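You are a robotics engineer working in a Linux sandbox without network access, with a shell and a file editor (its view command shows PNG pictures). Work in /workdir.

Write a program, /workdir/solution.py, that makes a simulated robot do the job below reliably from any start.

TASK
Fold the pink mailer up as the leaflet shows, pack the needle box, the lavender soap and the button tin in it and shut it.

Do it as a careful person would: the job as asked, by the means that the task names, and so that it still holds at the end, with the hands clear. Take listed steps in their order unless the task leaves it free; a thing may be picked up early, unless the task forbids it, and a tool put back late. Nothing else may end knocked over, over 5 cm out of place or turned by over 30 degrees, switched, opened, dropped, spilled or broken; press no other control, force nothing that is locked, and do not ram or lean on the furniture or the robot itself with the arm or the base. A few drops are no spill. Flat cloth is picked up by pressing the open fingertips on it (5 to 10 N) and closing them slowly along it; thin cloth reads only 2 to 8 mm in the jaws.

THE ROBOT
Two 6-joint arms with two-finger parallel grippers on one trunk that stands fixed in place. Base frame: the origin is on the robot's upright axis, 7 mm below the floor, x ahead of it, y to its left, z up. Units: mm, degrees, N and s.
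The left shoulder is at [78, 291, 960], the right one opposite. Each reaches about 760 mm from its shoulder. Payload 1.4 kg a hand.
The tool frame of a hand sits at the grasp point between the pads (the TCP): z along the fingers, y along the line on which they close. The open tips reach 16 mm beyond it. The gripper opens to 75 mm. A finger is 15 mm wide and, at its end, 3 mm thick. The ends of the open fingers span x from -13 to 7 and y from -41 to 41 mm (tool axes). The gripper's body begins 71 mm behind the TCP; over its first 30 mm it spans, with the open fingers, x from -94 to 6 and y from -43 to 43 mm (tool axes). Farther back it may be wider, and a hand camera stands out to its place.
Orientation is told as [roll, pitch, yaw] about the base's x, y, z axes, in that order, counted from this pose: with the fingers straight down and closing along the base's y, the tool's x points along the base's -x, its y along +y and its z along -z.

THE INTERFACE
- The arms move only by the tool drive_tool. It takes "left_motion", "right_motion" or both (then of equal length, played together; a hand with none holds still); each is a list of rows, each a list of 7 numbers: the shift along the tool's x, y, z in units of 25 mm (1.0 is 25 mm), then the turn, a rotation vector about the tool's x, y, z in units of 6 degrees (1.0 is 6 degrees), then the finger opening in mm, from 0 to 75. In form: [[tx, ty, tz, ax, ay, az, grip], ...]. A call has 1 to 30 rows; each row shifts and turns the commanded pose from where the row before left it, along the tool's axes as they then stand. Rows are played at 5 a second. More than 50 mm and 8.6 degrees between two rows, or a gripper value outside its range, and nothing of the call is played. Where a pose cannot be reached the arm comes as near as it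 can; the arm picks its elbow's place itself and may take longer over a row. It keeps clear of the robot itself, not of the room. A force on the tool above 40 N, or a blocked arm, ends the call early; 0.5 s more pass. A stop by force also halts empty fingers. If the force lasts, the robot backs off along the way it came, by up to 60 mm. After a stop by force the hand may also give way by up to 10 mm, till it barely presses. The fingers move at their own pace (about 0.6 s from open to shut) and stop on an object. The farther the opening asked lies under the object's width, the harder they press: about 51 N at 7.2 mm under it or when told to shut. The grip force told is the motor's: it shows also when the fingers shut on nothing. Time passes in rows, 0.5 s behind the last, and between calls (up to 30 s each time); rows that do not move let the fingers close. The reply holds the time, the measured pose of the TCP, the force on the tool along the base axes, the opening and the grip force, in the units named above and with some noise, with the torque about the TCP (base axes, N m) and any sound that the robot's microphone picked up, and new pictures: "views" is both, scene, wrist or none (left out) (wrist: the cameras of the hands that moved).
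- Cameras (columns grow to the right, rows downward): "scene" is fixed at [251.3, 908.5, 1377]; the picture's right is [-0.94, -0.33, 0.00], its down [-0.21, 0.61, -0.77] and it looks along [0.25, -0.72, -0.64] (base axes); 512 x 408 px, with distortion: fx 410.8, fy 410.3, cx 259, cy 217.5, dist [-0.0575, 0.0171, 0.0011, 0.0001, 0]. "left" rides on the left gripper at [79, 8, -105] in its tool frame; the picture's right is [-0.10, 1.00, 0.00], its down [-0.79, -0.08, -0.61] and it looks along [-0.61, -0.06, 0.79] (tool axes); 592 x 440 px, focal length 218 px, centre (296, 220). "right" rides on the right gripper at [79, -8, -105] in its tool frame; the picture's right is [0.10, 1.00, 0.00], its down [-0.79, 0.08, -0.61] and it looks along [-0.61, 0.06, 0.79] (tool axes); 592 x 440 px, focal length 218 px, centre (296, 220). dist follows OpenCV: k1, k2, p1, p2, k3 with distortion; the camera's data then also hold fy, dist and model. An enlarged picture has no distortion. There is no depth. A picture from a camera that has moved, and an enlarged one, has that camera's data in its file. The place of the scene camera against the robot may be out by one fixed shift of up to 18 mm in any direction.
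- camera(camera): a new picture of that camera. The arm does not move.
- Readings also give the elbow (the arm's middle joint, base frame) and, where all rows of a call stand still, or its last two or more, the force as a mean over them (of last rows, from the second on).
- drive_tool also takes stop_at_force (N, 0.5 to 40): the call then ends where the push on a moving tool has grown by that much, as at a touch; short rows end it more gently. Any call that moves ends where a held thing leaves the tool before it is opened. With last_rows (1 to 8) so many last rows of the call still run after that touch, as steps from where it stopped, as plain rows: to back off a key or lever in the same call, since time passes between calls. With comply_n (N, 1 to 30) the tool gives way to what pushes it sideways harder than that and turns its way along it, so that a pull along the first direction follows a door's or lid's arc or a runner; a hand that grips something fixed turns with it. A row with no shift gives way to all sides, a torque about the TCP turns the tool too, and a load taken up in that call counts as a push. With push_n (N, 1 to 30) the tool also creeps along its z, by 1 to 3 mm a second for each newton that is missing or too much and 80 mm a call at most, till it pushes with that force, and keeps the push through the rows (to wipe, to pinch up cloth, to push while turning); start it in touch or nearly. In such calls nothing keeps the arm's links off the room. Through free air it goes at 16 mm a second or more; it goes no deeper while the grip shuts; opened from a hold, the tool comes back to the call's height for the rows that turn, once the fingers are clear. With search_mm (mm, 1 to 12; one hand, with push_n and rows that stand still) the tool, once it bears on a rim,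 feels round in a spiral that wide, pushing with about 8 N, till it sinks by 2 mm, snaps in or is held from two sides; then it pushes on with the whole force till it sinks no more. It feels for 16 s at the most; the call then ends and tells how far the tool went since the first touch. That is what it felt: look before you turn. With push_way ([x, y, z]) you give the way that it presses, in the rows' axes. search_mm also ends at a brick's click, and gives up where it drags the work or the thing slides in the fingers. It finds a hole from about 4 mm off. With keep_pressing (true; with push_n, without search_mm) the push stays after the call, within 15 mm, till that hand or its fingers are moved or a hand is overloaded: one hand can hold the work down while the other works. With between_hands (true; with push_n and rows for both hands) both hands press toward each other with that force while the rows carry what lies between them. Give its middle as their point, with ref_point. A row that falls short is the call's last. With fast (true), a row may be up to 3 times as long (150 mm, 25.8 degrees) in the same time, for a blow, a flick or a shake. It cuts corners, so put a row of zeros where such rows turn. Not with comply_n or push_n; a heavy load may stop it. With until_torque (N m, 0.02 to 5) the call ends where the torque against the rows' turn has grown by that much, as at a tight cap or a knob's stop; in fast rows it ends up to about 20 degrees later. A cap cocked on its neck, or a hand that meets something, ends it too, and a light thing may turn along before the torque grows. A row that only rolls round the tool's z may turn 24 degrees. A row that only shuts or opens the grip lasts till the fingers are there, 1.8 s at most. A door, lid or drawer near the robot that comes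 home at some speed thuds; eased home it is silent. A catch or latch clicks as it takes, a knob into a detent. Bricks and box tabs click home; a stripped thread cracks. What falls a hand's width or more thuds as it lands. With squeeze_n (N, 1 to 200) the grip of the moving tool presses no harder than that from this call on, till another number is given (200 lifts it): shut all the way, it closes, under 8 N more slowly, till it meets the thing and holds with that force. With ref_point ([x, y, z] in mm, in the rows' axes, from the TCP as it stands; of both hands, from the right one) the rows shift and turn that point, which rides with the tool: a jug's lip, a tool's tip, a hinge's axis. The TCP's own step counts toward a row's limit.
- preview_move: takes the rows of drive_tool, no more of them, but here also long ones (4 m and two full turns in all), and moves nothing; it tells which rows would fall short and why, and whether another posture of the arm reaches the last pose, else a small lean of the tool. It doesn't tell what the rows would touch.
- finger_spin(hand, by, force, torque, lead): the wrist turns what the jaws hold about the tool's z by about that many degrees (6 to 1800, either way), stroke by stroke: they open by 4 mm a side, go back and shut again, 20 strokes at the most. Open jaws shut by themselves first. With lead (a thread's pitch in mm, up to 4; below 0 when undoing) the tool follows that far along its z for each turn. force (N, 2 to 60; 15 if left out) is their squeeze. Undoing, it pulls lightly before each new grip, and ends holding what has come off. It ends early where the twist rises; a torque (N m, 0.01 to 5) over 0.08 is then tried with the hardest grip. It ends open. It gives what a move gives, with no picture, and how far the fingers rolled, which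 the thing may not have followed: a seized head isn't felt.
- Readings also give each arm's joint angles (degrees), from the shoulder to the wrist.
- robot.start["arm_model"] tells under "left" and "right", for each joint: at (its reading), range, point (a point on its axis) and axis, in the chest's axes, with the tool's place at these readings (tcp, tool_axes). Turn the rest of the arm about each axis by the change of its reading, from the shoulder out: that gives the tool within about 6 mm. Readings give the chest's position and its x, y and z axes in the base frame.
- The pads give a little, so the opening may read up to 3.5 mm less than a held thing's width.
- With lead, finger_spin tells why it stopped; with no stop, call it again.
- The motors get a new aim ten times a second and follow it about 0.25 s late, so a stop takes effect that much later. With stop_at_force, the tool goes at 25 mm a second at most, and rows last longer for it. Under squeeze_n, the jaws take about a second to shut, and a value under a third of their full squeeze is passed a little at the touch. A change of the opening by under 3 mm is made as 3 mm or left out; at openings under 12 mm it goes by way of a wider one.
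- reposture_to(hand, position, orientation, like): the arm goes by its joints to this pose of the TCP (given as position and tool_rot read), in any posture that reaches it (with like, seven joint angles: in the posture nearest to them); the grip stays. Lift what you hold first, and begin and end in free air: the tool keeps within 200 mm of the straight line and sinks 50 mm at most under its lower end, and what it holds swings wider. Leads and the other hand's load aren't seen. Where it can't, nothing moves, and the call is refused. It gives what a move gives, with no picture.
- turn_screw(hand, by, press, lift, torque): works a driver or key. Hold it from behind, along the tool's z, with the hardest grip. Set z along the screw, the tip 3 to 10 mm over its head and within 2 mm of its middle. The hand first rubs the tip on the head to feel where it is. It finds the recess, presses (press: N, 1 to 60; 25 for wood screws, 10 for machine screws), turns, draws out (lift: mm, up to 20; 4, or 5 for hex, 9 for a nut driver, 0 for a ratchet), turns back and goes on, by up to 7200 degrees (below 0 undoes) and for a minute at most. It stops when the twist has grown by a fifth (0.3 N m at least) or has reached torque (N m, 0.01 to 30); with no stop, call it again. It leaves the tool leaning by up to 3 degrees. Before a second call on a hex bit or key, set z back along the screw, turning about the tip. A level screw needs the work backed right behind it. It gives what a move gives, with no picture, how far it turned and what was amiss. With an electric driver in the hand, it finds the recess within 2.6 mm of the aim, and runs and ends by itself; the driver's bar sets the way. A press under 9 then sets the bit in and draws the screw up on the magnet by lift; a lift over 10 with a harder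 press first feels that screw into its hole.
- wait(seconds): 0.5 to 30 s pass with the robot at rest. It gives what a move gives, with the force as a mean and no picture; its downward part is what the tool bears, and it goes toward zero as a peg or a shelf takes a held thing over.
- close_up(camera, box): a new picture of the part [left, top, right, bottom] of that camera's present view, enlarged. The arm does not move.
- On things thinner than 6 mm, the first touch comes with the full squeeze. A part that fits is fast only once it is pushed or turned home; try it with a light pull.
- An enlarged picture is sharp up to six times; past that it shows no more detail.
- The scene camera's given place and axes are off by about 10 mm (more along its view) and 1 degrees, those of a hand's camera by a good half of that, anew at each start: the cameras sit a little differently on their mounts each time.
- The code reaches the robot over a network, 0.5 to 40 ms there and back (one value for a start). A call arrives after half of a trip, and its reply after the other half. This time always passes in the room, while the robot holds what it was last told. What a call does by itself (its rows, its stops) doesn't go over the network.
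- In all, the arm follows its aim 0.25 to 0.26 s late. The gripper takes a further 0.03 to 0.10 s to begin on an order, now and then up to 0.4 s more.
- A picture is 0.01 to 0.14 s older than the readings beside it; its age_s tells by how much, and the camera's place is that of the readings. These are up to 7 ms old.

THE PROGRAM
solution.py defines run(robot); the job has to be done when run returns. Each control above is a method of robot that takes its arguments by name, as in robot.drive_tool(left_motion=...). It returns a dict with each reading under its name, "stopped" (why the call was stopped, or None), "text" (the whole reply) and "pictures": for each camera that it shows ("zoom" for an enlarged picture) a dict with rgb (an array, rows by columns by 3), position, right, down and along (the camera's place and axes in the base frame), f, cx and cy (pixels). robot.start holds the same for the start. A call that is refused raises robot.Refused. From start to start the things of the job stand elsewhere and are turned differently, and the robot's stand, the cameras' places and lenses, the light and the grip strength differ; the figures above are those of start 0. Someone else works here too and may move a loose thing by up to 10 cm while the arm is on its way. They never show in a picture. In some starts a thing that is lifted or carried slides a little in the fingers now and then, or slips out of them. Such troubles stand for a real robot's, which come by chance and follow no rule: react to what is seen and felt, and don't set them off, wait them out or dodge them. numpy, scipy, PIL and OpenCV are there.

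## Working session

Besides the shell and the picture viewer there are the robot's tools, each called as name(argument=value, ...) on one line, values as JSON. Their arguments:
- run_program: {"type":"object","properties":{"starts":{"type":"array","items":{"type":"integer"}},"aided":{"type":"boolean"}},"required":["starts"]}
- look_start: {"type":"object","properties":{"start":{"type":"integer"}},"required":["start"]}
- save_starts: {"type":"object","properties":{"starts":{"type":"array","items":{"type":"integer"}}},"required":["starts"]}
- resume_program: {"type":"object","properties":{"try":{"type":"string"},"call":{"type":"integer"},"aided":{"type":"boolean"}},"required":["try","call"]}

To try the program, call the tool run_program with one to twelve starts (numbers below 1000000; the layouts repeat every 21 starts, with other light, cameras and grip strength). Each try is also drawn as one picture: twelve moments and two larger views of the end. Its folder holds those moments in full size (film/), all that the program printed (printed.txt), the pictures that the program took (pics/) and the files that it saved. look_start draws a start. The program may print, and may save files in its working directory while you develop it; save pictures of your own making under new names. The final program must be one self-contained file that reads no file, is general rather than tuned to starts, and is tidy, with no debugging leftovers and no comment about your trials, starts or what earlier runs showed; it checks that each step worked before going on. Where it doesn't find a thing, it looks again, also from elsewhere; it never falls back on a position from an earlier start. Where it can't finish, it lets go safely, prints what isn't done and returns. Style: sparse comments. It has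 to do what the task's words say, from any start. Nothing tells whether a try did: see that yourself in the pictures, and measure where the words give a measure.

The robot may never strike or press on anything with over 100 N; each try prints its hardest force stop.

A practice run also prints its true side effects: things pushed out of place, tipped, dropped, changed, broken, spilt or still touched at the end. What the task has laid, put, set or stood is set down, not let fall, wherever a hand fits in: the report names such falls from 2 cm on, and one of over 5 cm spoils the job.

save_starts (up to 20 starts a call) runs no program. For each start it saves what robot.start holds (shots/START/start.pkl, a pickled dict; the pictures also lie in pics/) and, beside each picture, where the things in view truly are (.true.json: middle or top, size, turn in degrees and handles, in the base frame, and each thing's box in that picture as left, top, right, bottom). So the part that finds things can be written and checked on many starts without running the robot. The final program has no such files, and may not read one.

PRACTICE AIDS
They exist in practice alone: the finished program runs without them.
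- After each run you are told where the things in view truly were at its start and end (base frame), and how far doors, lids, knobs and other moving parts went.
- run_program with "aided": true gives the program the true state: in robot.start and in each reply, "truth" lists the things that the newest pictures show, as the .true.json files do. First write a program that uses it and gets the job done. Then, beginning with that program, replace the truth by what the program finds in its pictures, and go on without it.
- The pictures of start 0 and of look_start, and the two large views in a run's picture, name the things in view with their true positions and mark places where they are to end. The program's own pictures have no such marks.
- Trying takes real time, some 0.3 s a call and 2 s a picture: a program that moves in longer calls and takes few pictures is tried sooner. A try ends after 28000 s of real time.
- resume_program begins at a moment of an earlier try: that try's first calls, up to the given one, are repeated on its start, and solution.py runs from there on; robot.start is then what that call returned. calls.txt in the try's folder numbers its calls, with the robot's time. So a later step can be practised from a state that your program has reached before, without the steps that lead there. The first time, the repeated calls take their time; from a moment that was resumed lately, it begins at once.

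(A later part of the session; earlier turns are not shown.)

View /workdir/v/a.png

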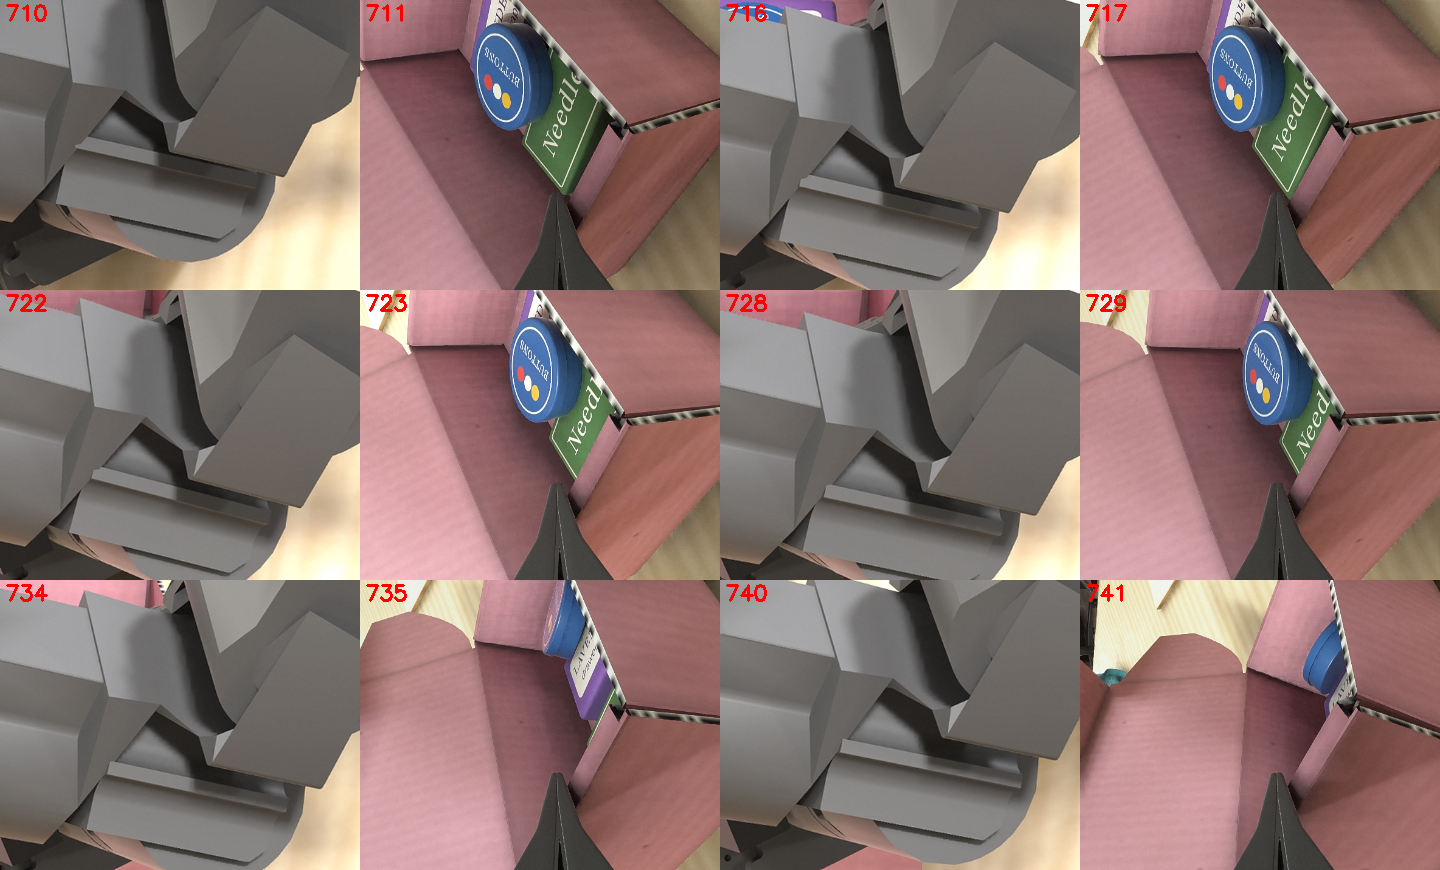

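```bash
cd /workdir && python3 - <<'E'
import sys;sys.path.insert(0,'exp')
from ed import sub
sub('src/60_work.py','''    def let_go(self):
        if self.holder:
            arm, self.holder = self.holder, None
            tip, axes = arm.aim
            self.rig.move(arm, dict(push=0 * Z, rows=2), dict(grip=self.opening, rows=1 + self.opening // 10),
                          dict(at=tip + 10 * Z), dict(at=tip + 10 * Z - (12 + 1.5 * self.opening) * axes[:, 2]))
''','''    def let_go(self):
        """End a hold. Fingers that have only pressed open as well, for card gets wedged between them."""
        if self.holder:
            arm, self.holder = self.holder, None
            tip, back = arm.aim[0], -arm.aim[1][:, 2]
            self.rig.move(arm, dict(push=0 * Z, rows=2), dict(at=tip + 4 * (Z + back) * (not self.opening)),
                          dict(grip=self.opening or 14, rows=4), dict(at=tip + 10 * Z + (15 + 1.4 * self.opening) * back, rows=2))
''')
sub('src/60_work.py','min(arm.width + 18, 75) * (arm.width > 1)','min(arm.width + 18, 75)')
s=open('exp/peek.py').read()
a=s.index('    for i,p in');
s=s[:a]+'''    back=-axes[:,2]
    for i,p in enumerate(([dict(push=0*Z,rows=2),dict(at=tip+4*(Z+back))],[dict(grip=14,rows=4)],[dict(at=tip+10*Z+15*back,rows=2)],[dict(at=tip+50*Z+15*back)])):
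        with contextlib.suppress(Trouble): rig.move(arm,*p)
        tell(str(i+1))
'''
open('exp/peek.py','w').write(s)
E
./build.sh exp/peek.py
```

```text
(no output)
```

resume_program(try="129_start110", call=646, aided=true)

```text
start 110: the program ran to its end; ended at 1530 s after 29 calls; force stops 0; side effects: swap box left roll is still touched; picture: runs/131_start110/film.png
truly, at the start (base frame, mm): pink mailer middle [447.0, 288.0, 734.0], turned -128.0 degrees; needle box middle [536.0, -220.0, 748.0], turned -111.0 degrees; pink mailer inside top [450.0, 286.0, 735.0], turned -128.0 degrees; lavender soap middle [622.0, -261.0, 749.0], turned -120.0 degrees; button tin middle [450.0, -180.0, 749.0], turned -115.0 degrees; pink mailer right inner wall middle [315.0, 120.0, 734.0], turned to 0.0 degrees (shut 90.0, open 0.0); pink mailer right wall top middle [339.0, 151.0, 734.0], turned to 0.0 degrees (shut 90.0, open 0.0); pink mailer right outer wall middle [364.0, 182.0, 734.0], turned to -0.0 degrees (shut 90.0, open 0.0); pink mailer right front ear middle [301.0, 250.0, 734.0], turned to -0.0 degrees (shut 90.0, open 0.0); pink mailer right back ear middle [445.0, 137.0, 734.0], turned to 0.0 degrees (shut 90.0, open 0.0); pink mailer front wall middle [374.0, 345.0, 734.0], turned to 0.0 degrees (shut 90.0, open 0.0); pink mailer right lid wing middle [521.0, 85.0, 734.0], turned to 0.0 degrees (shut 90.0, open 0.0); pink mailer back wall middle [520.0, 231.0, 734.0], turned to -0.0 degrees (shut 90.0, open 0.0); pink mailer lid middle [592.0, 174.0, 734.0], turned to -0.0 degrees (shut 90.0, open 0.0); pink mailer left front ear middle [449.0, 439.0, 734.0], turned to -0.0 degrees (shut 90.0, open 0.0); pink mailer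 left outer wall middle [531.0, 394.0, 734.0], turned to -0.0 degrees (shut 90.0, open 0.0)
truly, at the end (base frame, mm): pink mailer middle [423.0, 149.0, 776.0], turned -80.0 degrees; needle box middle [418.0, 172.0, 794.0], turned -172.0 degrees; pink mailer inside top [427.0, 149.0, 779.0], turned -80.0 degrees; lavender soap middle [430.0, 117.0, 776.0], turned -175.0 degrees; button tin middle [401.0, 78.0, 770.0], turned -56.0 degrees; pink mailer left wall top middle [396.0, 213.0, 875.0], turned to 77.8 degrees (shut 90.0, open 0.0); pink mailer left inner wall middle [403.0, 222.0, 841.0], turned to 101.5 degrees (shut 90.0, open 0.0); pink mailer left outer wall middle [402.0, 229.0, 841.0], turned to 89.7 degrees (shut 90.0, open 0.0); pink mailer left front ear middle [372.0, 223.0, 833.0], turned to 89.5 degrees (shut 90.0, open 0.0); pink mailer right lid wing middle [502.0, 9.0, 870.0], turned to 1.1 degrees (shut 90.0, open 0.0); pink mailer left lid wing middle [466.0, 223.0, 942.0], turned to -0.0 degrees (shut 90.0, open 0.0); pink mailer tuck flap middle [481.0, 91.0, 979.0], turned to 58.5 degrees (shut 90.0, open 0.0); pink mailer front wall middle [362.0, 131.0, 798.0], turned to 89.4 degrees (shut 90.0, open 0.0); pink mailer lid middle [485.0, 116.0, 906.0], turned to -27.4 degrees (shut 90.0, open 0.0); pink mailer back wall middle [473.0, 142.0, 822.0], turned to 89.4 degrees (shut 90.0, open 0.0); pink mailer right wall top middle [427.0, 35.0, 814.0], turned to 93.0 degrees (shut 90.0, open 0.0)
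truly, parts that move: pink mailer right inner wall turns from 90 (shut) to 0 (open) degrees: 0 at the start, 0 to 0 on the way, 0 at the end; pink mailer right wall top turns from 90 (shut) to 0 (open) degrees: 0 at the start, 0 to 93.7 on the way, 93 at the end; pink mailer right outer wall turns from 90 (shut) to 0 (open) degrees: -0 at the start, -0 to -0 on the way, -0 at the end; pink mailer right front ear turns from 90 (shut) to 0 (open) degrees: -0 at the start, -0 to -0 on the way, -0 at the end; pink mailer right back ear turns from 90 (shut) to 0 (open) degrees: 0 at the start, 0 to 89.5 on the way, 89.5 at the end; pink mailer front wall turns from 90 (shut) to 0 (open) degrees: 0 at the start, 0 to 89.4 on the way, 89.4 at the end; pink mailer right lid wing turns from 90 (shut) to 0 (open) degrees: 0 at the start, 0 to 1.1 on the way, 1.1 at the end; pink mailer back wall turns from 90 (shut) to 0 (open) degrees: -0 at the start, -0 to 89.4 on the way, 89.4 at the end
    left [-63.9 -28.8 110.6] z [ 0.8  0.2 -0.5] x [ 0.3 -0.9  0.1] F [ 0.7  0.7 -4.4] w 14.1 
DONE
```

```bash
cd /workdir && cat runs/131_start110/log.txt; python3 exp/zv.py 131_start110 zoom 0 2000
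```

```text
0 [405.0, 103.0, 734.0] -84.0 0 o-=90.2 t-=94.2 i-=86.1 o+=0.0 t+=93.7 i+=0.0 lid -26.9
    left [-92.9 -20.3  73. ] z [ 0.7  0.3 -0.6] x [ 0.4 -0.9  0.1] F [-0.3  0.5 19.4] w 0.0 [  8.  26. 135.  -0. -49. -32.]
    right [112.8  73.  196.7] z [-1.   0.1 -0.1] x [ 0.1  0.8 -0.6] F [-1.7  5.3 -2.7] w 40.1 [ 16.  37. 115. -51.  76. -66.]
1 [411.0, 109.0, 743.0] -83.0 5 o-=89.6 t-=92.3 i-=87.2 o+=0.0 t+=93.7 i+=0.0 lid -26.9
    left [-86.5 -19.3  89.1] z [ 0.8  0.3 -0.5] x [ 0.4 -0.9  0.1] F [ 0.8  1.2 -3.4] w 0.0 
2 [413.0, 108.0, 745.0] -84.0 6 o-=89.6 t-=92.2 i-=87.2 o+=0.0 t+=93.7 i+=0.0 lid -27.4
    left [-86.2 -23.4  89.9] z [ 0.8  0.3 -0.5] x [ 0.4 -0.9  0.1] F [ 0.8 -0.3 -3.4] w 14.1 
3 [418.0, 122.0, 752.0] -83.0 10 o-=89.6 t-=90.8 i-=88.6 o+=0.0 t+=93.7 i+=0.0 lid -27.4
    left [-82.5 -26.3  94.3] z [ 0.8  0.3 -0.5] x [ 0.4 -0.9  0.1] F [ 2.   0.2 -4.4] w 14.1 
4 [423.0, 149.0, 776.0] -80.0 22 o-=89.7 t-=77.8 i-=101.5 o+=0.0 t+=93.0 i+=0.0 lid -27.4
    left [-63.9 -28.8 110.6] z [ 0.8  0.2 -0.5] x [ 0.3 -0.9  0.1] F [ 0.7  0.7 -4.4] w 14.1 
DONE
```

View /workdir/v/a.png

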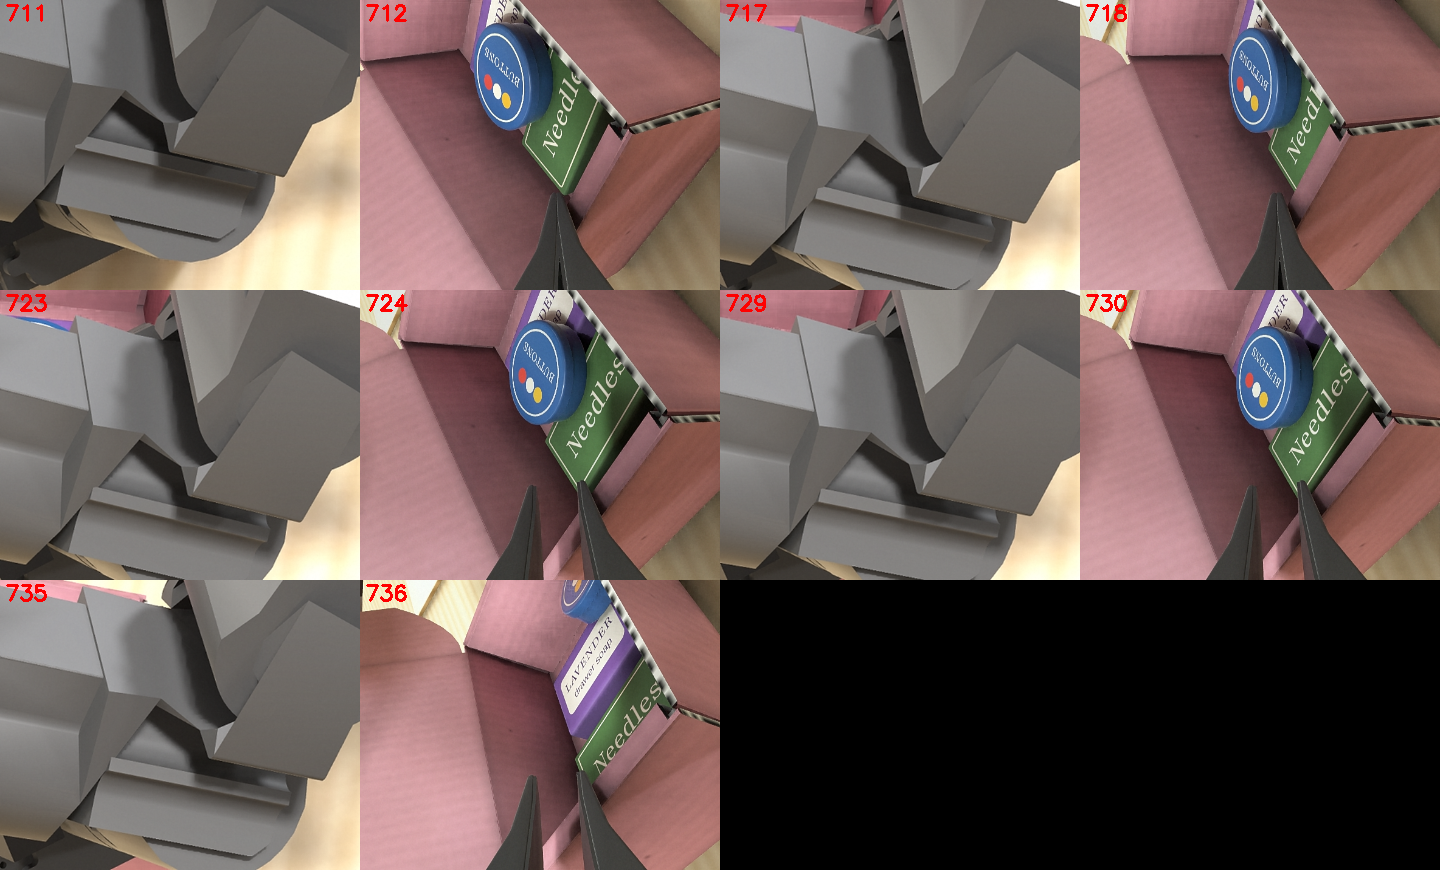

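```bash
cd /workdir && cp bak/129/60_work.py src/60_work.py 2>/dev/null || cp bak/129/src/60_work.py src/60_work.py; cat exp/replay.py; cat exp/sim.py | head -60; ls runs/125_start93/*.state | sed 's/.*\///' | sort -n | tail -14 | tr '\n' ' '
```

```text
exec(open('/workdir/exp/feas.py').read())
H=fake_job(sys.argv[1]);b=Hands.begin
def begin(H,plan):
    for arm,path in((H.rig.other(plan.arm),plan.hold or []),(plan.arm,plan.path)):
        g=0
        for p in path: g=p.get('grip',g);m=p['shape'];print(arm.side[0],m.local(p['at']).round(),'z',p['axes'][:,2]@m.axes,'x',p['axes'][:,0]@m.axes,p['q'].round(),*worst(H,arm,dict(p,grip=g)))
    return b(H,plan)
Hands.begin=begin
d=Fake.drive_tool
def drive(s,**k):
    r=d(s,**k);a=H.rig.left if 'left_motion' in k else H.rig.right;print(callno(H)+1,a.side[0],len(k[a.side+'_motion']),end='; ');return r
Fake.drive_tool=drive
t=next(H.to_do());t[0](*t[1:]);print()
# kinematic walk through the job from a saved state (no physics)
exec(open('/workdir/exp/tv.py').read().split("if __name__")[0])
DRY=True
class Fake:
    class Refused(Exception): pass
    def __init__(s):
        s.start=pickle.load(open('/workdir/shots/19/start.pkl','rb'));s.r=dict(s.start);s.t=0;s.P={}
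    def drive_tool(s,**k):
        for h in s.P:
            for row in k.get(h+'_motion',[]):
                p,R=s.P[h];s.P[h]=[p+R@np.array(row[:3])*25,R@turn(np.array(row[3:6])*6)];s.r[h+'_width']=row[6]
            s.r[h+'_position']=s.P[h][0];s.r[h+'_tool_rot']=Rotation.from_matrix(s.P[h][1]@DOWN).as_euler('xyz',degrees=True)
        s.t+=.5+.2*len(k.get('left_motion') or k.get('right_motion'));s.r['t']=s.t
        return dict(s.r)
Rig.view=lambda *a,**k:None
real_locate,real_outline=locate,outlines_of
locate=outlines_of=lambda *a:True
Job.carry=lambda H,arm,thing,p:(setattr(arm,'load',50),H.approach(arm,dict(p,grip=0)),setattr(arm,'load',0))
real_follow=follow
follow=lambda v,s,w:(s[0],1)
_fitted=fitted
fitted=lambda v,m,s:m if v[0] is None else _fitted(v,m,s)
Hands.see=lambda *a:1
def adopt(rig):
    for a in rig.arms: rig.robot.robot.P[a.side]=[a.command[0]-a.command[1]@TIP,a.command[1]]
def fake_job(path):
    H=resume(Fake(),path);adopt(H.rig);return H
STEPS=[('start_lid',),('start_front',),('fold_front',),('stand_lid',),('fold_back',),*[('fold_ear',w,s) for s in(1,-1) for w in('front','back')],('start_side',1),('start_side',-1),
  *[(n,s) for s in(1,-1) for n in('raise_side','roll_side')],('pack',0),('pack',1),('pack',2),('fold_tuck',),*[(n,s) for s in(1,-1) for n in('start_wing','fold_wing')],('raise_lid',),('tuck_in',),('press_lid',)]
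def why(H,strokes,holds=()):
    for i,pts in enumerate(strokes):
        for arm in H.rig.arms: print('  ',i,arm.side,[round(min(H.planner.stroke(arm,pts[:k+1])[0],99)) for k in range(len(pts))],[round(min(H.planner.stroke(arm,[p])[0],99)) for p in pts])
    for arm in H.rig.arms: print('   holds',arm.side,[round(min(H.planner.stroke(arm,[p])[0],99)) for p in holds])
_prep=Hands.prepare
def _prepare(H,recipe,*a):
    H.recipe=recipe;return _prep(H,recipe,*a)
Hands.prepare=_prepare
def options(H,pts,arm,every=1):
    for p in pts:
        ax=p['options'][::every];at=p['at'](ax) if callable(p['at']) else np.tile(p['at'],(len(ax),1));q,sl=arm.joints_for(at,ax);g=p.get('grip',0)
        lack=H.planner.crowding(arm,q,g,[p['shape']],[],p.get('touch',()));w=p['wish'](ax)
        print(''.join(' ' if c>25 else 'x' if s<3.5 else '#' if l>9 else str(int(max(l,0))) for s,l,c in zip(sl,lack,w)))
Arm.tip=property(lambda a:a.aim[0])
462.state 495.state 527.state 561.state 571.state 592.state 613.state 635.state 645.state 667.state 690.state 706.state 740.state 756.state 
```

```bash
cd /workdir && diff -rq src bak/129 | head; ./build.sh exp/full.py; cat > exp/rp.py <<'E'
exec(open('/workdir/exp/feas.py').read())
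old=ridge_pins
def variant(sign,lo,hi):
    def rp(shape,sides=(-1,1),force=22):
        def wish(side):
            def f(tools):
                lean=np.degrees(np.arctan2(tools[...,2]@shape.way(-side,0),-tools[...,2,2]))
                return beyond(lean,hi,5)+beyond(-lean,-lo,5)+(tools[...,2,1]/0.3)**2+beyond(abs(tools[...,2,1]),0.4,0.03)+99*(tools[...,2,0]*sign<0)
            return f
        return [dict(at=shape.at(s*93,-22,HEIGHT+2),push=-force*Z,shape=shape,wish=wish(s),touch=[*side_panels(s),('wing',s)]) for s in sides]
    return rp
class Done(Exception): pass
def prep(H,recipe,usual,*a):
    for pose in H.mailer.pose,usual:
        plan=H.plan(*recipe(H.mailer.moved(*pose)),90);m=H.mailer.moved(*pose)
        if plan.path: p=plan.hold[0];print('   ',m.pose.round(),round(plan.cost),plan.arm.side,'z',p['axes'][:,2]@m.axes,'x',p['axes'][:,0]@m.axes,p['q'].round())
        else: print('    none')
    raise Done
Hands.prepare=prep;Hands.arrange=lambda *a:0
wg=wall_grips
for st in sys.argv[1:]:
  H=fake_job(st);t=next(H.to_do());print(st,t[0].__name__)
  wall_grips=lambda *a:[]
  for name,ridge_pins in ('old',old),('-x down',variant(1,20,48)),('+x down',variant(-1,20,80)),('grip',lambda m:wg(m,(-1,1))):
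    print('  ',name)
    with contextlib.suppress(Done): t[0](*t[1:])
E
OMP_NUM_THREADS=1 python3 exp/rp.py 125_start93/571 125_start93/690 125_start93/706
```

```text
Only in bak/129: solution.py
125_start93/571 fold_tuck
   old
    [ 425.  167. -105.] 10 right z [ 0.6  0.2 -0.8] x [ 0.3 -1.  -0. ] [ 11.  44.  91.  53. -40.  14.]
    none
   -x down
    [ 425.  167. -105.] 7 right z [ 0.3 -0.  -0.9] x [ 0.9 -0.3  0.3] [  8.  42.  90.  57. -18. -51.]
    none
   +x down
    [ 425.  167. -105.] 7 right z [ 0.7  0.2 -0.6] x [-0.6 -0.1 -0.8] [ 12.  35. 103.  52. -49. 107.]
    none
   grip
    none
    none
125_start93/690 raise_lid
   old
    [426. -28. -69.] 10 left z [-0.7  0.2 -0.6] x [-0.3 -1.  -0. ] [ 6. 48. 89. 41. 50.  1.]
    [400.  20. -85.] 10 right z [ 0.8 -0.  -0.6] x [ 0. -1.  0.] [ -8.  31. 121.  13. -48. -20.]
   -x down
    [426. -28. -69.] 7 left z [-0.3  0.  -0.9] x [-0.9 -0.3  0.3] [12. 46. 82. 56. 20. 65.]
    [400.  20. -85.] 6 right z [ 0.3 -0.  -0.9] x [ 0.8 -0.5  0.3] [-16.  25. 118.  30. -19. -82.]
   +x down
    [426. -28. -69.] 9 left z [-0.5  0.4 -0.8] x [ 0.1 -0.9 -0.5] [ 12.  32. 108.  20.  35. -18.]
    [400.  20. -85.] 8 right z [ 0.8 -0.2 -0.5] x [-0.5  0.1 -0.9] [ -9.  31. 116.  34. -60.  92.]
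   grip
    [426. -28. -69.] 76 left z [-0.   0.9 -0.5] x [-0.  -0.5 -0.9] [ 26.  29. 146. -55.  -4.   2.]
    none
125_start93/706 tuck_in
   old
    [427. -29. -69.] 35 left z [-0.7  0.2 -0.6] x [-0.3 -1.  -0. ] [ 6. 48. 89. 41. 50.  0.]
    [400.  20. -85.] 33 left z [-0.7  0.2 -0.6] x [-0.3 -1.  -0. ] [ 14.  30. 125.  -3.  43.  35.]
   -x down
    [427. -29. -69.] 36 left z [-0.6  0.  -0.8] x [-0.7  0.5  0.6] [ 5. 49. 87. 57. 38. 99.]
    [400.  20. -85.] 32 left z [-0.5 -0.2 -0.9] x [-0.2 -0.9  0.3] [19. 47. 84. 55. 30. 28.]
   +x down
    [427. -29. -69.] 34 left z [-0.8  0.2 -0.5] x [ 0.5 -0.1 -0.9] [  6.  41.  99.  41.  60. -91.]
    [400.  20. -85.] 32 left z [-0.9  0.  -0.5] x [ 0.5  0.  -0.9] [ 15.  30. 119.  14.  59. -71.]
   grip
    none
    none
```

```bash
cd /workdir && python3 - <<'E'
import sys;sys.path.insert(0,'exp')
from ed import sub
sub('src/55_strokes.py','''    """Holds that lay the shut fingers across a finished side from outside."""
    def slanting(side):
        way = shape.way(-side * sin(50), 0.15, -cos(50))
        return lambda tools: (angle_to(tools[..., 2], way) / 8) ** 2 + (tools[..., 2, 0] / 0.25) ** 2

    return [dict(at=shape.at(s * 92, -22, HEIGHT + 2), push=-force * Z, shape=shape, wish=slanting(s),
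''','''    """Holds that lay the edge of the shut fingers across a finished side from outside: their flat would stick to it."""
    def slanting(side):
        way = shape.way(-side * sin(33), 0.1, -cos(33))
        return lambda tools: ((angle_to(tools[..., 2], way) / 9) ** 2 + edgewise(tools)
                              + beyond(tools[..., 0] @ shape.way(side, 0), -0.7, 0.1))

    return [dict(at=shape.at(s * 92, -22, HEIGHT + 2), push=-force * Z, shape=shape, wish=slanting(s),
''')
sub('src/55_strokes.py','''def upright(tools):
    return (angle_to(tools[..., 2], -Z) / 22) ** 2 + (tools[..., 2, 1] / 0.3) ** 2 + beyond(abs(tools[..., 2, 1]), 0.45, 0.03)
''','''def edgewise(tools):
    return (tools[..., 2, 1] / 0.3) ** 2 + beyond(abs(tools[..., 2, 1]), 0.45, 0.03)


def upright(tools):
    return (angle_to(tools[..., 2], -Z) / 22) ** 2 + edgewise(tools)
''')
E
./build.sh exp/full.py; sed -i "s/,('-x down'.*:$/,:/" exp/rp.py; OMP_NUM_THREADS=1 python3 exp/rp.py 125_start93/571 125_start93/690 125_start93/706 125_start100/865 125_start86/859 125_start94/917 125_start84/769
cat > exp/cur.py <<'E'
def flat_pins(shape,sides,force):
    def slanting(side):
        way = shape.way(-side * sin(50), 0.15, -cos(50))
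        return lambda tools: (angle_to(tools[..., 2], way) / 8) ** 2 + (tools[..., 2, 0] / 0.25) ** 2
    return [dict(p,wish=slanting(s)) for s in sides for p in ridge_pins(shape,[s],force)]
@logged
def run(robot):
    H=resume(robot,'125_start93/571');S=H.rig.robot
    for kind in ridge_pins,flat_pins:
      for du in 0,3,6,9,-3,1.5,4.5,7.5,-1.5,12:
        m=H.mailer;hold=kind(m,[-1],27)[0];hold['at']=hold['at']+m.way(du,0)
        arm=H.rig.left;path=H.best_hold(arm,[hold],(),(),90)[1];H.make_way(arm,path);H.take_hold(arm,path[0]);P=arm.push
        H.rig.move(arm,*[dict(push=P+m.way(*d),rows=4) for d in((3,0),(0,3),(-3,0),(0,-3),(0,0))])
        H.rig.view(arm);print(kind.__name__,du,m.local(arm.tip),'F',arm.felt@m.axes,S.true(),end=' | ')
        H.let_go();H.rig.move(arm,dict(at=arm.aim[0]+12*Z));H.rig.view(arm);t=S.T['pink mailer'];print('tilt',t['tilt'],S.true())
        if t['tilt']>1: return
E
./build.sh exp/cur.py
```

```text
125_start93/571 fold_tuck
   old
    [ 425.  167. -105.] 9 right z [ 0.5  0.2 -0.9] x [0.8 0.2 0.5] [ 14.  35. 106.  42. -30. -75.]
    none
125_start93/690 raise_lid
   old
    [426. -28. -69.] 9 left z [-0.5  0.  -0.9] x [-0.9  0.   0.5] [ 8. 48. 84. 56. 29. 75.]
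    [400.  20. -85.] 8 right z [ 0.5 -0.  -0.9] x [ 0.8 -0.3  0.5] [-12.  24. 125.  21. -29. -94.]
125_start93/706 tuck_in
   old
    [427. -29. -69.] 37 left z [-0.6  0.  -0.8] x [-0.7  0.5  0.6] [ 5. 49. 88. 57. 38. 99.]
    [400.  20. -85.] 36 right z [ 0.5  0.2 -0.9] x [ 0.7 -0.7  0.2] [-15.  19. 131.   9. -22. -69.]
125_start100/865 tuck_in
   old
    [431.  97. -70.] 37 left z [-0.8  0.  -0.6] x [-0.6 -0.   0.8] [18. 59. 75. 48. 50. 87.]
    [400.  20. -85.] 37 right z [ 0.5  0.2 -0.9] x [ 0.7 -0.7  0.2] [-15.  19. 131.   9. -22. -69.]
125_start86/859 tuck_in
   old
    [430. -73. -85.] 37 right z [ 0.5  0.2 -0.9] x [ 0.7 -0.7  0.2] [-28.  27. 116.  12. -16. -82.]
    [400.  20. -85.] 38 left z [-0.6  0.  -0.8] x [-0.5 -0.7  0.5] [ 14.  36. 107.  30.  39.  56.]
125_start94/917 tuck_in
   old
    [439. -34. -73.] 40 left z [-0.6  0.2 -0.8] x [-0.6  0.4  0.6] [  4.  37. 108.  31.  40. 108.]
    [400.  20. -85.] 39 left z [-0.6 -0.2 -0.8] x [-0.6 -0.4  0.6] [13. 45. 94. 50. 39. 65.]
125_start84/769 tuck_in
   old
    [471.  54. -80.] 42 left z [-0.6 -0.2 -0.8] x [-0.6 -0.4  0.6] [15. 70. 47. 73. 39. 62.]
    [400.  20. -85.] 37 left z [-0.6 -0.2 -0.8] x [-0.6 -0.4  0.6] [13. 46. 94. 48. 39. 65.]
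```

```bash
cd /workdir && python3 - <<'E'
import sys;sys.path.insert(0,'exp')
from ed import sub
sub('src/55_strokes.py','''        way = shape.way(-side * sin(33), 0.1, -cos(33))
        return lambda tools: ((angle_to(tools[..., 2], way) / 9) ** 2 + edgewise(tools)
                              + beyond(tools[..., 0] @ shape.way(side, 0), -0.7, 0.1))
''','''        def wish(tools):
            lean = np.degrees(np.arctan2(tools[..., 2] @ shape.way(-side, 0), -tools[..., 2, 2]))
            askew = beyond(abs(tools[..., 1] @ shape.way(1, 0)), 0.35, 0.1)
            return ((lean - np.where(tools[..., 2, 0] > 0, 35, 62)) / 9) ** 2 + edgewise(tools) + askew

        return wish
''')
E
./build.sh exp/full.py; OMP_NUM_THREADS=1 python3 exp/rp.py 125_start93/571 125_start93/690 125_start93/706 125_start100/865 125_start86/859 125_start94/917 125_start84/769 | grep -v old
```

```text
    [ 425.  167. -105.] 9 right z [ 0.5  0.2 -0.9] x [0.8 0.2 0.5] [ 14.  35. 106.  42. -30. -75.]
    none
125_start93/690 raise_lid
    [426. -28. -69.] 9 left z [-0.5  0.  -0.9] x [-0.9  0.   0.5] [ 8. 48. 84. 56. 29. 75.]
    [400.  20. -85.] 8 right z [ 0.5 -0.  -0.9] x [ 0.8 -0.3  0.5] [-12.  24. 125.  21. -29. -94.]
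125_start93/706 tuck_in
    [427. -29. -69.] 34 left z [-0.8  0.2 -0.5] x [ 0.5 -0.1 -0.9] [  6.  41.  99.  41.  60. -91.]
    [400.  20. -85.] 32 left z [-0.9  0.  -0.5] x [ 0.5  0.  -0.9] [ 15.  30. 119.  14.  59. -71.]
125_start100/865 tuck_in
    [431.  97. -70.] 31 left z [-0.9  0.  -0.5] x [ 0.5  0.  -0.9] [ 22.  53.  76.  47.  60. -86.]
    [400.  20. -85.] 32 left z [-0.9  0.  -0.5] x [ 0.5  0.  -0.9] [ 15.  30. 119.  14.  59. -71.]
125_start86/859 tuck_in
    [430. -73. -85.] 35 right z [ 0.8 -0.2 -0.5] x [-0.5  0.1 -0.9] [-22.  35. 108.  17. -58.  66.]
    [400.  20. -85.] 32 left z [-0.9  0.  -0.5] x [ 0.5  0.  -0.9] [ 15.  28. 119.  16.  59. -71.]
125_start94/917 tuck_in
    [439. -34. -73.] 37 left z [-0.8  0.2 -0.5] x [ 0.5 -0.1 -0.9] [  5.  37. 103.  34.  60. -83.]
    [400.  20. -85.] 33 left z [-0.9  0.  -0.5] x [ 0.5  0.  -0.9] [ 15.  29. 119.  16.  59. -71.]
125_start84/769 tuck_in
    [471.  54. -80.] 36 left z [-0.9  0.  -0.5] x [ 0.5  0.  -0.9] [ 16.  48.  87.  35.  59. -77.]
    [400.  20. -85.] 31 left z [-0.9  0.  -0.5] x [ 0.5  0.  -0.9] [ 15.  30. 119.  14.  59. -71.]
```

```bash
cd /workdir && cat > exp/cur.py <<'E'
def flat_pins(shape,sides,force):
    def slanting(side):
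        way = shape.way(-side * sin(50), 0.15, -cos(50))
        return lambda tools: (angle_to(tools[..., 2], way) / 8) ** 2 + (tools[..., 2, 0] / 0.25) ** 2
    return [dict(p,wish=slanting(s)) for s in sides for p in ridge_pins(shape,[s],force)]
def signed(sign):
    return lambda *a:[dict(p,wish=lambda t,w=p['wish']:w(t)+99*(t[...,2,0]*sign<0)) for p in ridge_pins(*a)]
@logged
def run(robot):
    H=resume(robot,'125_start93/571');S=H.rig.robot
    for name,kind,dus in ('-x',signed(1),(0,4,8,-3,2,6,12)),('+x',signed(-1),(0,4,8,-3,2,6,12)),('flat',flat_pins,(0,3,6,9,-3,1.5,4.5,7.5,-1.5,12)):
      for du in dus:
        m=H.mailer;hold=kind(m,[-1],27)[0];hold['at']=hold['at']+m.way(du,0)
        arm=H.rig.left;path=H.best_hold(arm,[hold],(),(),90)[1];H.make_way(arm,path);H.take_hold(arm,path[0]);P=arm.push
        if du==0: plan_of(H,path)
        H.rig.move(arm,*[dict(push=P+m.way(*d),rows=4) for d in((3,0),(0,3),(-3,0),(0,-3),(0,0))])
        H.rig.view(arm);print(name,du,m.local(arm.tip),'F',arm.felt@m.axes,S.true(),end=' | ')
        if du in(0,8): S.close_up(camera='left',box=[216,110,376,250])
        H.let_go();H.rig.move(arm,dict(at=arm.aim[0]+12*Z));H.rig.view(arm);t=S.T['pink mailer'];print('tilt',t['tilt'],S.true())
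        if t['tilt']>1: return
      H.look()
E
./build.sh exp/cur.py
```

```text
(no output)
```

resume_program(try="125_start93", call=571, aided=true)

```text
start 93: the program ran to its end; ended at 1612 s after 189 calls; force stops 0; side effects: none; picture: runs/132_start93/film.png
truly, at the start (base frame, mm): pink mailer middle [438.0, -28.0, 736.0], turned -31.0 degrees; needle box middle [362.0, -337.0, 750.0], turned 101.0 degrees; pink mailer inside top [440.0, -24.0, 737.0], turned -31.0 degrees; lavender soap middle [268.0, -349.0, 751.0], turned 92.0 degrees; button tin middle [456.0, -325.0, 751.0], turned 97.0 degrees; pink mailer left front ear middle [287.0, -43.0, 736.0], turned to -0.0 degrees (shut 90.0, open 0.0); pink mailer left wall top middle [288.0, 63.0, 736.0], turned to 0.0 degrees (shut 90.0, open 0.0); pink mailer left outer wall middle [322.0, 43.0, 736.0], turned to -0.0 degrees (shut 90.0, open 0.0); pink mailer left inner wall middle [255.0, 84.0, 736.0], turned to 0.0 degrees (shut 90.0, open 0.0); pink mailer left back ear middle [383.0, 113.0, 736.0], turned to 0.0 degrees (shut 90.0, open 0.0); pink mailer front wall middle [389.0, -107.0, 736.0], turned to 0.0 degrees (shut 90.0, open 0.0); narrow cream board middle [362.0, -337.0, 738.0], turned 97.0 degrees; pink mailer back wall middle [486.0, 52.0, 736.0], turned to -0.0 degrees (shut 90.0, open 0.0); pink mailer left lid wing middle [436.0, 189.0, 736.0], turned to 0.0 degrees (shut 90.0, open 0.0); pink mailer right front ear middle [493.0, -168.0, 736.0], turned to -0.0 degrees (shut 90.0, open 0.0); pink mailer lid middle [534.0, 130.0, 736.0], turned to -0.0 degrees (shut 90.0, open 0.0)
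truly, at the end (base frame, mm): pink mailer middle [420.0, 183.0, 736.0], turned -105.0 degrees; needle box middle [431.0, 211.0, 745.0], turned 165.0 degrees; pink mailer inside top [424.0, 182.0, 738.0], turned -105.0 degrees; lavender soap middle [421.0, 150.0, 746.0], turned 163.0 degrees; button tin middle [432.0, 176.0, 763.0], turned 172.0 degrees; pink mailer right lid wing middle [473.0, 50.0, 856.0], turned to -0.3 degrees (shut 90.0, open 0.0); pink mailer right wall top middle [396.0, 91.0, 809.0], turned to 93.2 degrees (shut 90.0, open 0.0); pink mailer tuck flap middle [542.0, 150.0, 934.0], turned to 6.6 degrees (shut 90.0, open 0.0); pink mailer left wall top middle [444.0, 275.0, 809.0], turned to 94.8 degrees (shut 90.0, open 0.0); pink mailer lid middle [502.0, 161.0, 856.0], turned to -29.7 degrees (shut 90.0, open 0.0); pink mailer left lid wing middle [531.0, 271.0, 856.0], turned to 0.6 degrees (shut 90.0, open 0.0); pink mailer right back ear middle [426.0, 83.0, 771.0], turned to 89.5 degrees (shut 90.0, open 0.0); pink mailer right outer wall middle [395.0, 87.0, 773.0], turned to 89.6 degrees (shut 90.0, open 0.0); pink mailer right inner wall middle [397.0, 94.0, 773.0], turned to 86.3 degrees (shut 90.0, open 0.0); pink mailer left front ear middle [414.0, 283.0, 771.0], turned to 89.5 degrees (shut 90.0, open 0.0); pink mailer right front ear middle [365.0, 99.0, 771.0], turned to 89.5 degrees (shut 90.0, open 0.0)
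truly, parts that move: pink mailer left front ear turns from 90 (shut) to 0 (open) degrees: -0 at the start, -62.1 to 144.9 on the way, 89.5 at the end; pink mailer left wall top turns from 90 (shut) to 0 (open) degrees: 0 at the start, -0.9 to 94.9 on the way, 94.8 at the end; pink mailer left outer wall turns from 90 (shut) to 0 (open) degrees: -0 at the start, -0 to 90.3 on the way, 89.7 at the end; pink mailer left inner wall turns from 90 (shut) to 0 (open) degrees: 0 at the start, 0 to 132.9 on the way, 85.2 at the end; pink mailer left back ear turns from 90 (shut) to 0 (open) degrees: 0 at the start, -17.3 to 145.5 on the way, 89.5 at the end; pink mailer front wall turns from 90 (shut) to 0 (open) degrees: 0 at the start, 0 to 156.6 on the way, 89.5 at the end; pink mailer back wall turns from 90 (shut) to 0 (open) degrees: -0 at the start, -1.3 to 143 on the way, 89.4 at the end; pink mailer left lid wing turns from 90 (shut) to 0 (open) degrees: 0 at the start, 0 to 2.6 on the way, 0.6 at the end
== 760 
DONE
```

```bash
cd /workdir && cat runs/132_start93/log.txt; python3 exp/zv.py 132_start93 zoom 0 2000
```

```text
      [-92. -22.  75.] z [ 0.5  0.2 -0.9] x [0.8 0.2 0.5] [ 14.  35. 106.  42. -30. -75.] -1
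-x 0 [-90.1 -25.4  71.6] F [-0.7 -2.5 28. ] [419, 176, 736] y-104 front=89 back=89 lid=-30 fe-=90 be-=90 o-=90 t-=95 i-=86 t+=93 | tilt 0 
-x 4 [-86.1 -25.5  69.9] F [-0.8 -2.2 27.2]  | tilt 0 
-x 8 [-84.1 -25.4  69. ] F [ 0.8 -2.1 27.8]  | tilt 0 
-x -3 [-94.5 -23.1  72.6] F [ 0.7 -1.8 26.8]  | tilt 0 
-x 2 [-89.6 -22.7  72.5] F [-0.3 -3.  26.8]  | tilt 0 
-x 6 [-85.7 -23.7  70.2] F [-0.6 -2.4 27.7]  | tilt 0 
-x 12 [-79.4 -24.9  68.4] F [-1.  -2.  27.6]  | tilt 0 
== 628 tuck=7 fe+=90 be+=90 o+=90 i+=86
      [-92. -22.  75.] z [ 0.7  0.2 -0.6] x [-0.6 -0.1 -0.8] [ 11.  36. 103.  52. -49. 107.] -1
+x 0 [-88.6 -21.1  74.2] F [ 2.5 -3.1 26.3] [419, 177, 736] y-104  | tilt 0 
+x 4 [-85.1 -23.2  73.3] F [-0.5 -1.7 27.4]  | tilt 0 
+x 8 [-83.2 -22.8  72.1] F [-0.2 -3.5 27.6]  | tilt 0 
+x -3 [-98.7 -14.   76.5] F [ 3.1 -0.6 26.5]  | tilt 0 
+x 2 [-87.2 -21.8  73. ] F [-1.4 -2.6 28. ] [420, 179, 736] y-104  | tilt 0 
+x 6 [-84.2 -23.3  71.1] F [ 0.1 -2.6 26.2]  | tilt 0 
+x 12 [-80.5 -22.1  67.7] F [ 1.  -2.9 27. ]  | tilt 0 
== 684 
      [-92. -22.  75.] z [ 0.6  0.2 -0.8] x [ 0.1 -1.  -0.2] [ 10.  43.  90.  54. -40.  28.] -1
flat 0 [-92.1 -19.6  70.9] F [ 0.2  0.3 27.1]  | tilt 0 
flat 3 [-87.3 -18.9  67.9] F [-0.3  0.  25.5]  | tilt 0 
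flat 6 [-83.5 -20.3  63.9] F [ 1.1 -4.8 26. ]  | tilt 0 
flat 9 [-82.5 -20.4  63. ] F [ 0.8 -2.3 24.9]  | tilt 0 
flat -3 [-96.7 -20.5  70.4] F [ 1.4  0.6 27.2] [420, 183, 736] y-105  TIN[ 4. 13. 27.] | tilt 0 
flat 1.5 [-89.8 -19.8  66.2] F [-0.4 -1.3 27.5]  | tilt 0 
flat 4.5 [-85.9 -19.8  63.4] F [ 1.  -0.7 25.2]  | tilt 0 
flat 7.5 [-83.7 -19.8  61.7] F [ 1.1 -1.3 23.7]  | tilt 0 
flat -1.5 [-93.8 -19.8  67.9] F [ 2.2 -0.2 26. ]  | tilt 0 
flat 12 [-81.1 -18.6  57.5] F [-0.  -0.9 23.8]  | tilt 0 
== 760 
DONE
```

```bash
cd /workdir && sed -i 's/shape.at(s \* 92, -22, HEIGHT + 2)/shape.at(s * 93, -22, HEIGHT + 2)/' src/55_strokes.py && cat > exp/cur.py <<'E'
_rp=ridge_pins
def ridge_pins(shape,sides=(-1,1)): return [dict(p,at=p['at']-shape.way(4*s,0)) for s in sides for p in _rp(shape,[s])]
loud('tuck_in')
@logged
def run(robot):
    H=resume(robot,'125_start93/571');H.work();H.finish()
E
./build.sh exp/cur.py
```

```text
(no output)
```

resume_program(try="125_start93", call=571, aided=true)

```text
start 93: the program ran to its end; ended at 1716 s after 161 calls; force stops 0; side effects: none; picture: runs/133_start93/film.png
truly, at the start (base frame, mm): pink mailer middle [438.0, -28.0, 736.0], turned -31.0 degrees; needle box middle [362.0, -337.0, 750.0], turned 101.0 degrees; pink mailer inside top [440.0, -24.0, 737.0], turned -31.0 degrees; lavender soap middle [268.0, -349.0, 751.0], turned 92.0 degrees; button tin middle [456.0, -325.0, 751.0], turned 97.0 degrees; pink mailer left front ear middle [287.0, -43.0, 736.0], turned to -0.0 degrees (shut 90.0, open 0.0); pink mailer left wall top middle [288.0, 63.0, 736.0], turned to 0.0 degrees (shut 90.0, open 0.0); pink mailer left outer wall middle [322.0, 43.0, 736.0], turned to -0.0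 degrees (shut 90.0, open 0.0); pink mailer left inner wall middle [255.0, 84.0, 736.0], turned to 0.0 degrees (shut 90.0, open 0.0); pink mailer left back ear middle [383.0, 113.0, 736.0], turned to 0.0 degrees (shut 90.0, open 0.0); pink mailer front wall middle [389.0, -107.0, 736.0], turned to 0.0 degrees (shut 90.0, open 0.0); narrow cream board middle [362.0, -337.0, 738.0], turned 97.0 degrees; pink mailer back wall middle [486.0, 52.0, 736.0], turned to -0.0 degrees (shut 90.0, open 0.0); pink mailer left lid wing middle [436.0, 189.0, 736.0], turned to 0.0 degrees (shut 90.0, open 0.0); pink mailer right front ear middle [493.0, -168.0, 736.0], turned to -0.0 degrees (shut 90.0, open 0.0); pink mailer lid middle [534.0, 130.0, 736.0], turned to -0.0 degrees (shut 90.0, open 0.0)
truly, at the end (base frame, mm): pink mailer middle [423.0, -20.0, 736.0], turned -68.0 degrees; lavender soap middle [443.0, -47.0, 746.0], turned -161.0 degrees; narrow cream board middle [363.0, -338.0, 738.0], turned 97.0 degrees; pink mailer right wall top middle [458.0, -109.0, 809.0], turned to 90.8 degrees (shut 90.0, open 0.0); pink mailer right front ear middle [429.0, -120.0, 771.0], turned to 89.5 degrees (shut 90.0, open 0.0); pink mailer right lid wing middle [450.0, -101.0, 801.0], turned to 94.7 degrees (shut 90.0, open 0.0); pink mailer right outer wall middle [460.0, -112.0, 773.0], turned to 89.6 degrees (shut 90.0, open 0.0); pink mailer right inner wall middle [457.0, -105.0, 773.0], turned to 88.6 degrees (shut 90.0, open 0.0); pink mailer left wall top middle [388.0, 68.0, 809.0], turned to 90.9 degrees (shut 90.0, open 0.0); pink mailer tuck flap middle [376.0, -39.0, 812.0], turned to 104.3 degrees (shut 90.0, open 0.0); pink mailer left lid wing middle [386.0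, 59.0, 801.0], turned to 88.9 degrees (shut 90.0, open 0.0); pink mailer left outer wall middle [387.0, 71.0, 773.0], turned to 89.6 degrees (shut 90.0, open 0.0); pink mailer left back ear middle [417.0, 79.0, 771.0], turned to 89.5 degrees (shut 90.0, open 0.0); pink mailer front wall middle [370.0, -41.0, 772.0], turned to 89.8 degrees (shut 90.0, open 0.0); pink mailer lid middle [426.0, -19.0, 827.0], turned to 70.1 degrees (shut 90.0, open 0.0)
truly, parts that move: pink mailer left front ear turns from 90 (shut) to 0 (open) degrees: -0 at the start, -0 to 90 on the way, 89.5 at the end; pink mailer left wall top turns from 90 (shut) to 0 (open) degrees: 0 at the start, 0 to 94.3 on the way, 90.9 at the end; pink mailer left outer wall turns from 90 (shut) to 0 (open) degrees: -0 at the start, -0 to 90.3 on the way, 89.6 at the end; pink mailer left inner wall turns from 90 (shut) to 0 (open) degrees: 0 at the start, 0 to 88.7 on the way, 88.5 at the end; pink mailer left back ear turns from 90 (shut) to 0 (open) degrees: 0 at the start, 0 to 90 on the way, 89.5 at the end; pink mailer front wall turns from 90 (shut) to 0 (open) degrees: 0 at the start, 0 to 90.2 on the way, 89.8 at the end; pink mailer back wall turns from 90 (shut) to 0 (open) degrees: -0 at the start, -0 to 91 on the way, 90.9 at the end; pink mailer left lid wing turns from 90 (shut) to 0 (open) degrees: 0 at the start, -0.3 to 162.3 on the way, 88.9 at the end
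WRONG
DONE
```

```bash
cd /workdir && cat runs/133_start93/log.txt
```

```text
>> fold_tuck plan 9 right == 592 [419, 176, 736] y-104 lid=-24 tuck=61 fe-=90 o-=90 t-=93 i-=86 o+=90 t+=93 i+=86
>> start_wing 1 plan 13 right == 615 [422, 176, 736] y-104 front=89 w+=50
>> fold_wing 1 plan 10 right == 631 [422, 178, 736] y-104 lid=-26 t-=91 i-=88 w+=95
>> start_wing -1    best pose [425 -25 -70] 13 1
   shift [425. -25. -70.] 11 right
== 642 [424, -18, 736] y-69 be-=90 fe+=90 SOAP[33.  9. 10.] TIN[ 5. 10. 27.]
plan 13 left == 663 [423, -20, 736] y-68 w-=50 be+=90
>> fold_wing -1 plan 24 left == 680 [423, -21, 736] y-68 lid=-29 w-=88 t+=91 i+=88
>> raise_lid plan 34 left plan 9 left == 696 lid=1
>> tuck_in plan 35 left 701 g1.00 l 1,38,210 e 1,1,3 F -7,-5,-4 w62.5 back=91
703 g0.76 l -5,23,183 e -5,0,-3 F 7,6,4 w69.8 lid=12 tuck=81
705 g0.72 l -2,18,167 e -2,-1,-1 F -9,-6,-1 w72.8 lid=17 tuck=93
707 g0.76 l -3,16,149 e -3,-2,-0 F 7,4,4 w72.8 lid=23 tuck=107
709 g0.87 l -2,2,133 e -2,-6,-1 F -8,-6,1 w50.5 lid=31 tuck=116
711 g1.06 l -2,-8,119 e -2,-7,-1 F -3,-3,5 w50.5 lid=42
713 g1.08 l -2,-12,104 e -2,-5,-4 F 7,1,3 w49.9 lid=54 tuck=121
715 g1.05 l -2,-15,93 e -2,-4,-5 F 5,-1,2 w49.9 lid=62
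717 g1.06 l -2,-18,86 e -2,-2,-2 F 4,-0,2 w49.9 lid=67
719 g0.93 l -1,-31,89 e -1,-2,-4 F -6,-1,2 w68.7 tuck=106
TROUBLE row 6 (row 6: the arm would meet the other arm; short by 7.0 mm and 1.0 degrees)
== 730 [423, -20, 736] y-68 lid=70 tuck=104 ~ lid=102(70) tuck=76(104)
WRONG
DONE
```

```bash
cd /workdir; sed -n '/^def match_edges/,$p' src/40_vision.py | sed -n '/^def fit/,$p'; grep -n "def latched" -A12 src/30_model.py; grep -n "def rolled" -A4 src/30_model.py
```

```text
def fitted(views, mailer, spread):
    """The mailer fitted to the rims in some pictures, given how far each crease may be off."""
    size, slips = len(mailer.state), np.ones((len(views), 6))

    def errors(values):
        for i, slip in enumerate(values[size:].reshape(-1, 6)):
            if (slip != slips[i]).any():
                slips[i] = slip
                views[i].place(slip)
        return np.concatenate([[], *[edge_errors(view, placements(*values[:size]), match)
                                     for view, match in zip(views, matches)]])

    values = prior = np.r_[mailer.state, np.zeros(slips.size)]
    spread, matches = np.r_[10, 10, 0, 5, 4 * bool(mailer.roll), spread, ([1.3] * 3 + [0.3] * 3) * len(views)], []
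    errors(values)
    for reach in 14, 9, 6, 4, 3:
        matches = [match_edges(view, Mailer(values[:size]), reach) for view in views]
        values = improve(errors, values, prior, spread, max(reach / 5, 0.8))[0]
    return Mailer(values[:size])


def follow(views, shapes, worked):
    """Fit some likely states of the mailer to pictures, taken after work on some creases.

    Returns the best fit and the share of its rims that is found.
    """
    fits = []
    for shape in shapes:
        spread = {crease: 7 if crease in worked else 3 if abs(shape[crease]) > 4 else 0.7 for crease in CREASES}
        spread.update({('top', side): 1 for side in (-1, 1)} | dict.fromkeys(shape.latched(), 0))
        shape = slid(views, shape)
        for doubted in [], worked, CREASES:
            found, missed = rims(views, shape)
            for crease in (crease for crease in doubted if spread[crease] and 'top' not in crease):
                if doubted is worked or missed[NAMES.index(crease)] > 2 + found[NAMES.index(crease)] / 2:
                    shape = swung(views, shape, crease, 30 if crease in worked else 80)
            shape = fitted(views, shape, list(spread.values()))
        shape = shape.folded(shape.latched())
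        fits.append((agreement(views, shape) - 200 * bool(fits), shape, *map(sum, rims(views, shape))))
    _, shape, found, missed = max(fits, key=lambda fit: fit[0])
    return shape, found / (found + missed + 10)


140:    def latched(self):
141-        """The angles of the creases that the rolled sides and the front wall hold fast."""
142-        fast = {crease: 89 if crease in ('front', 'back') else 90
143-                for side in (-1, 1) if self.rolled(side) for crease in ('front', 'back', *side_panels(side))}
144-        return fast | ({'tuck': 178 - self['lid']} if self['lid'] > 77 else {})
145-
146-    def tipped(self, roll):
147-        """The mailer tilted over its floor's front edge, or below 0 over the back edge."""
148-        return Mailer([*self.state[:4], roll, *self.state[5:]])
149-
150-    def toppled(self):
151-        """The mailer fallen over backward as far as its lid lets it."""
152-        turns, shifts = (each[EDGE_PANEL] for each in self.tipped(0).placements())
136:    def rolled(self, side):
137-        """Whether a side has caught: else its outer wall would have sprung back."""
138-        return self['outer', side] > 78
139-
140-    def latched(self):
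```

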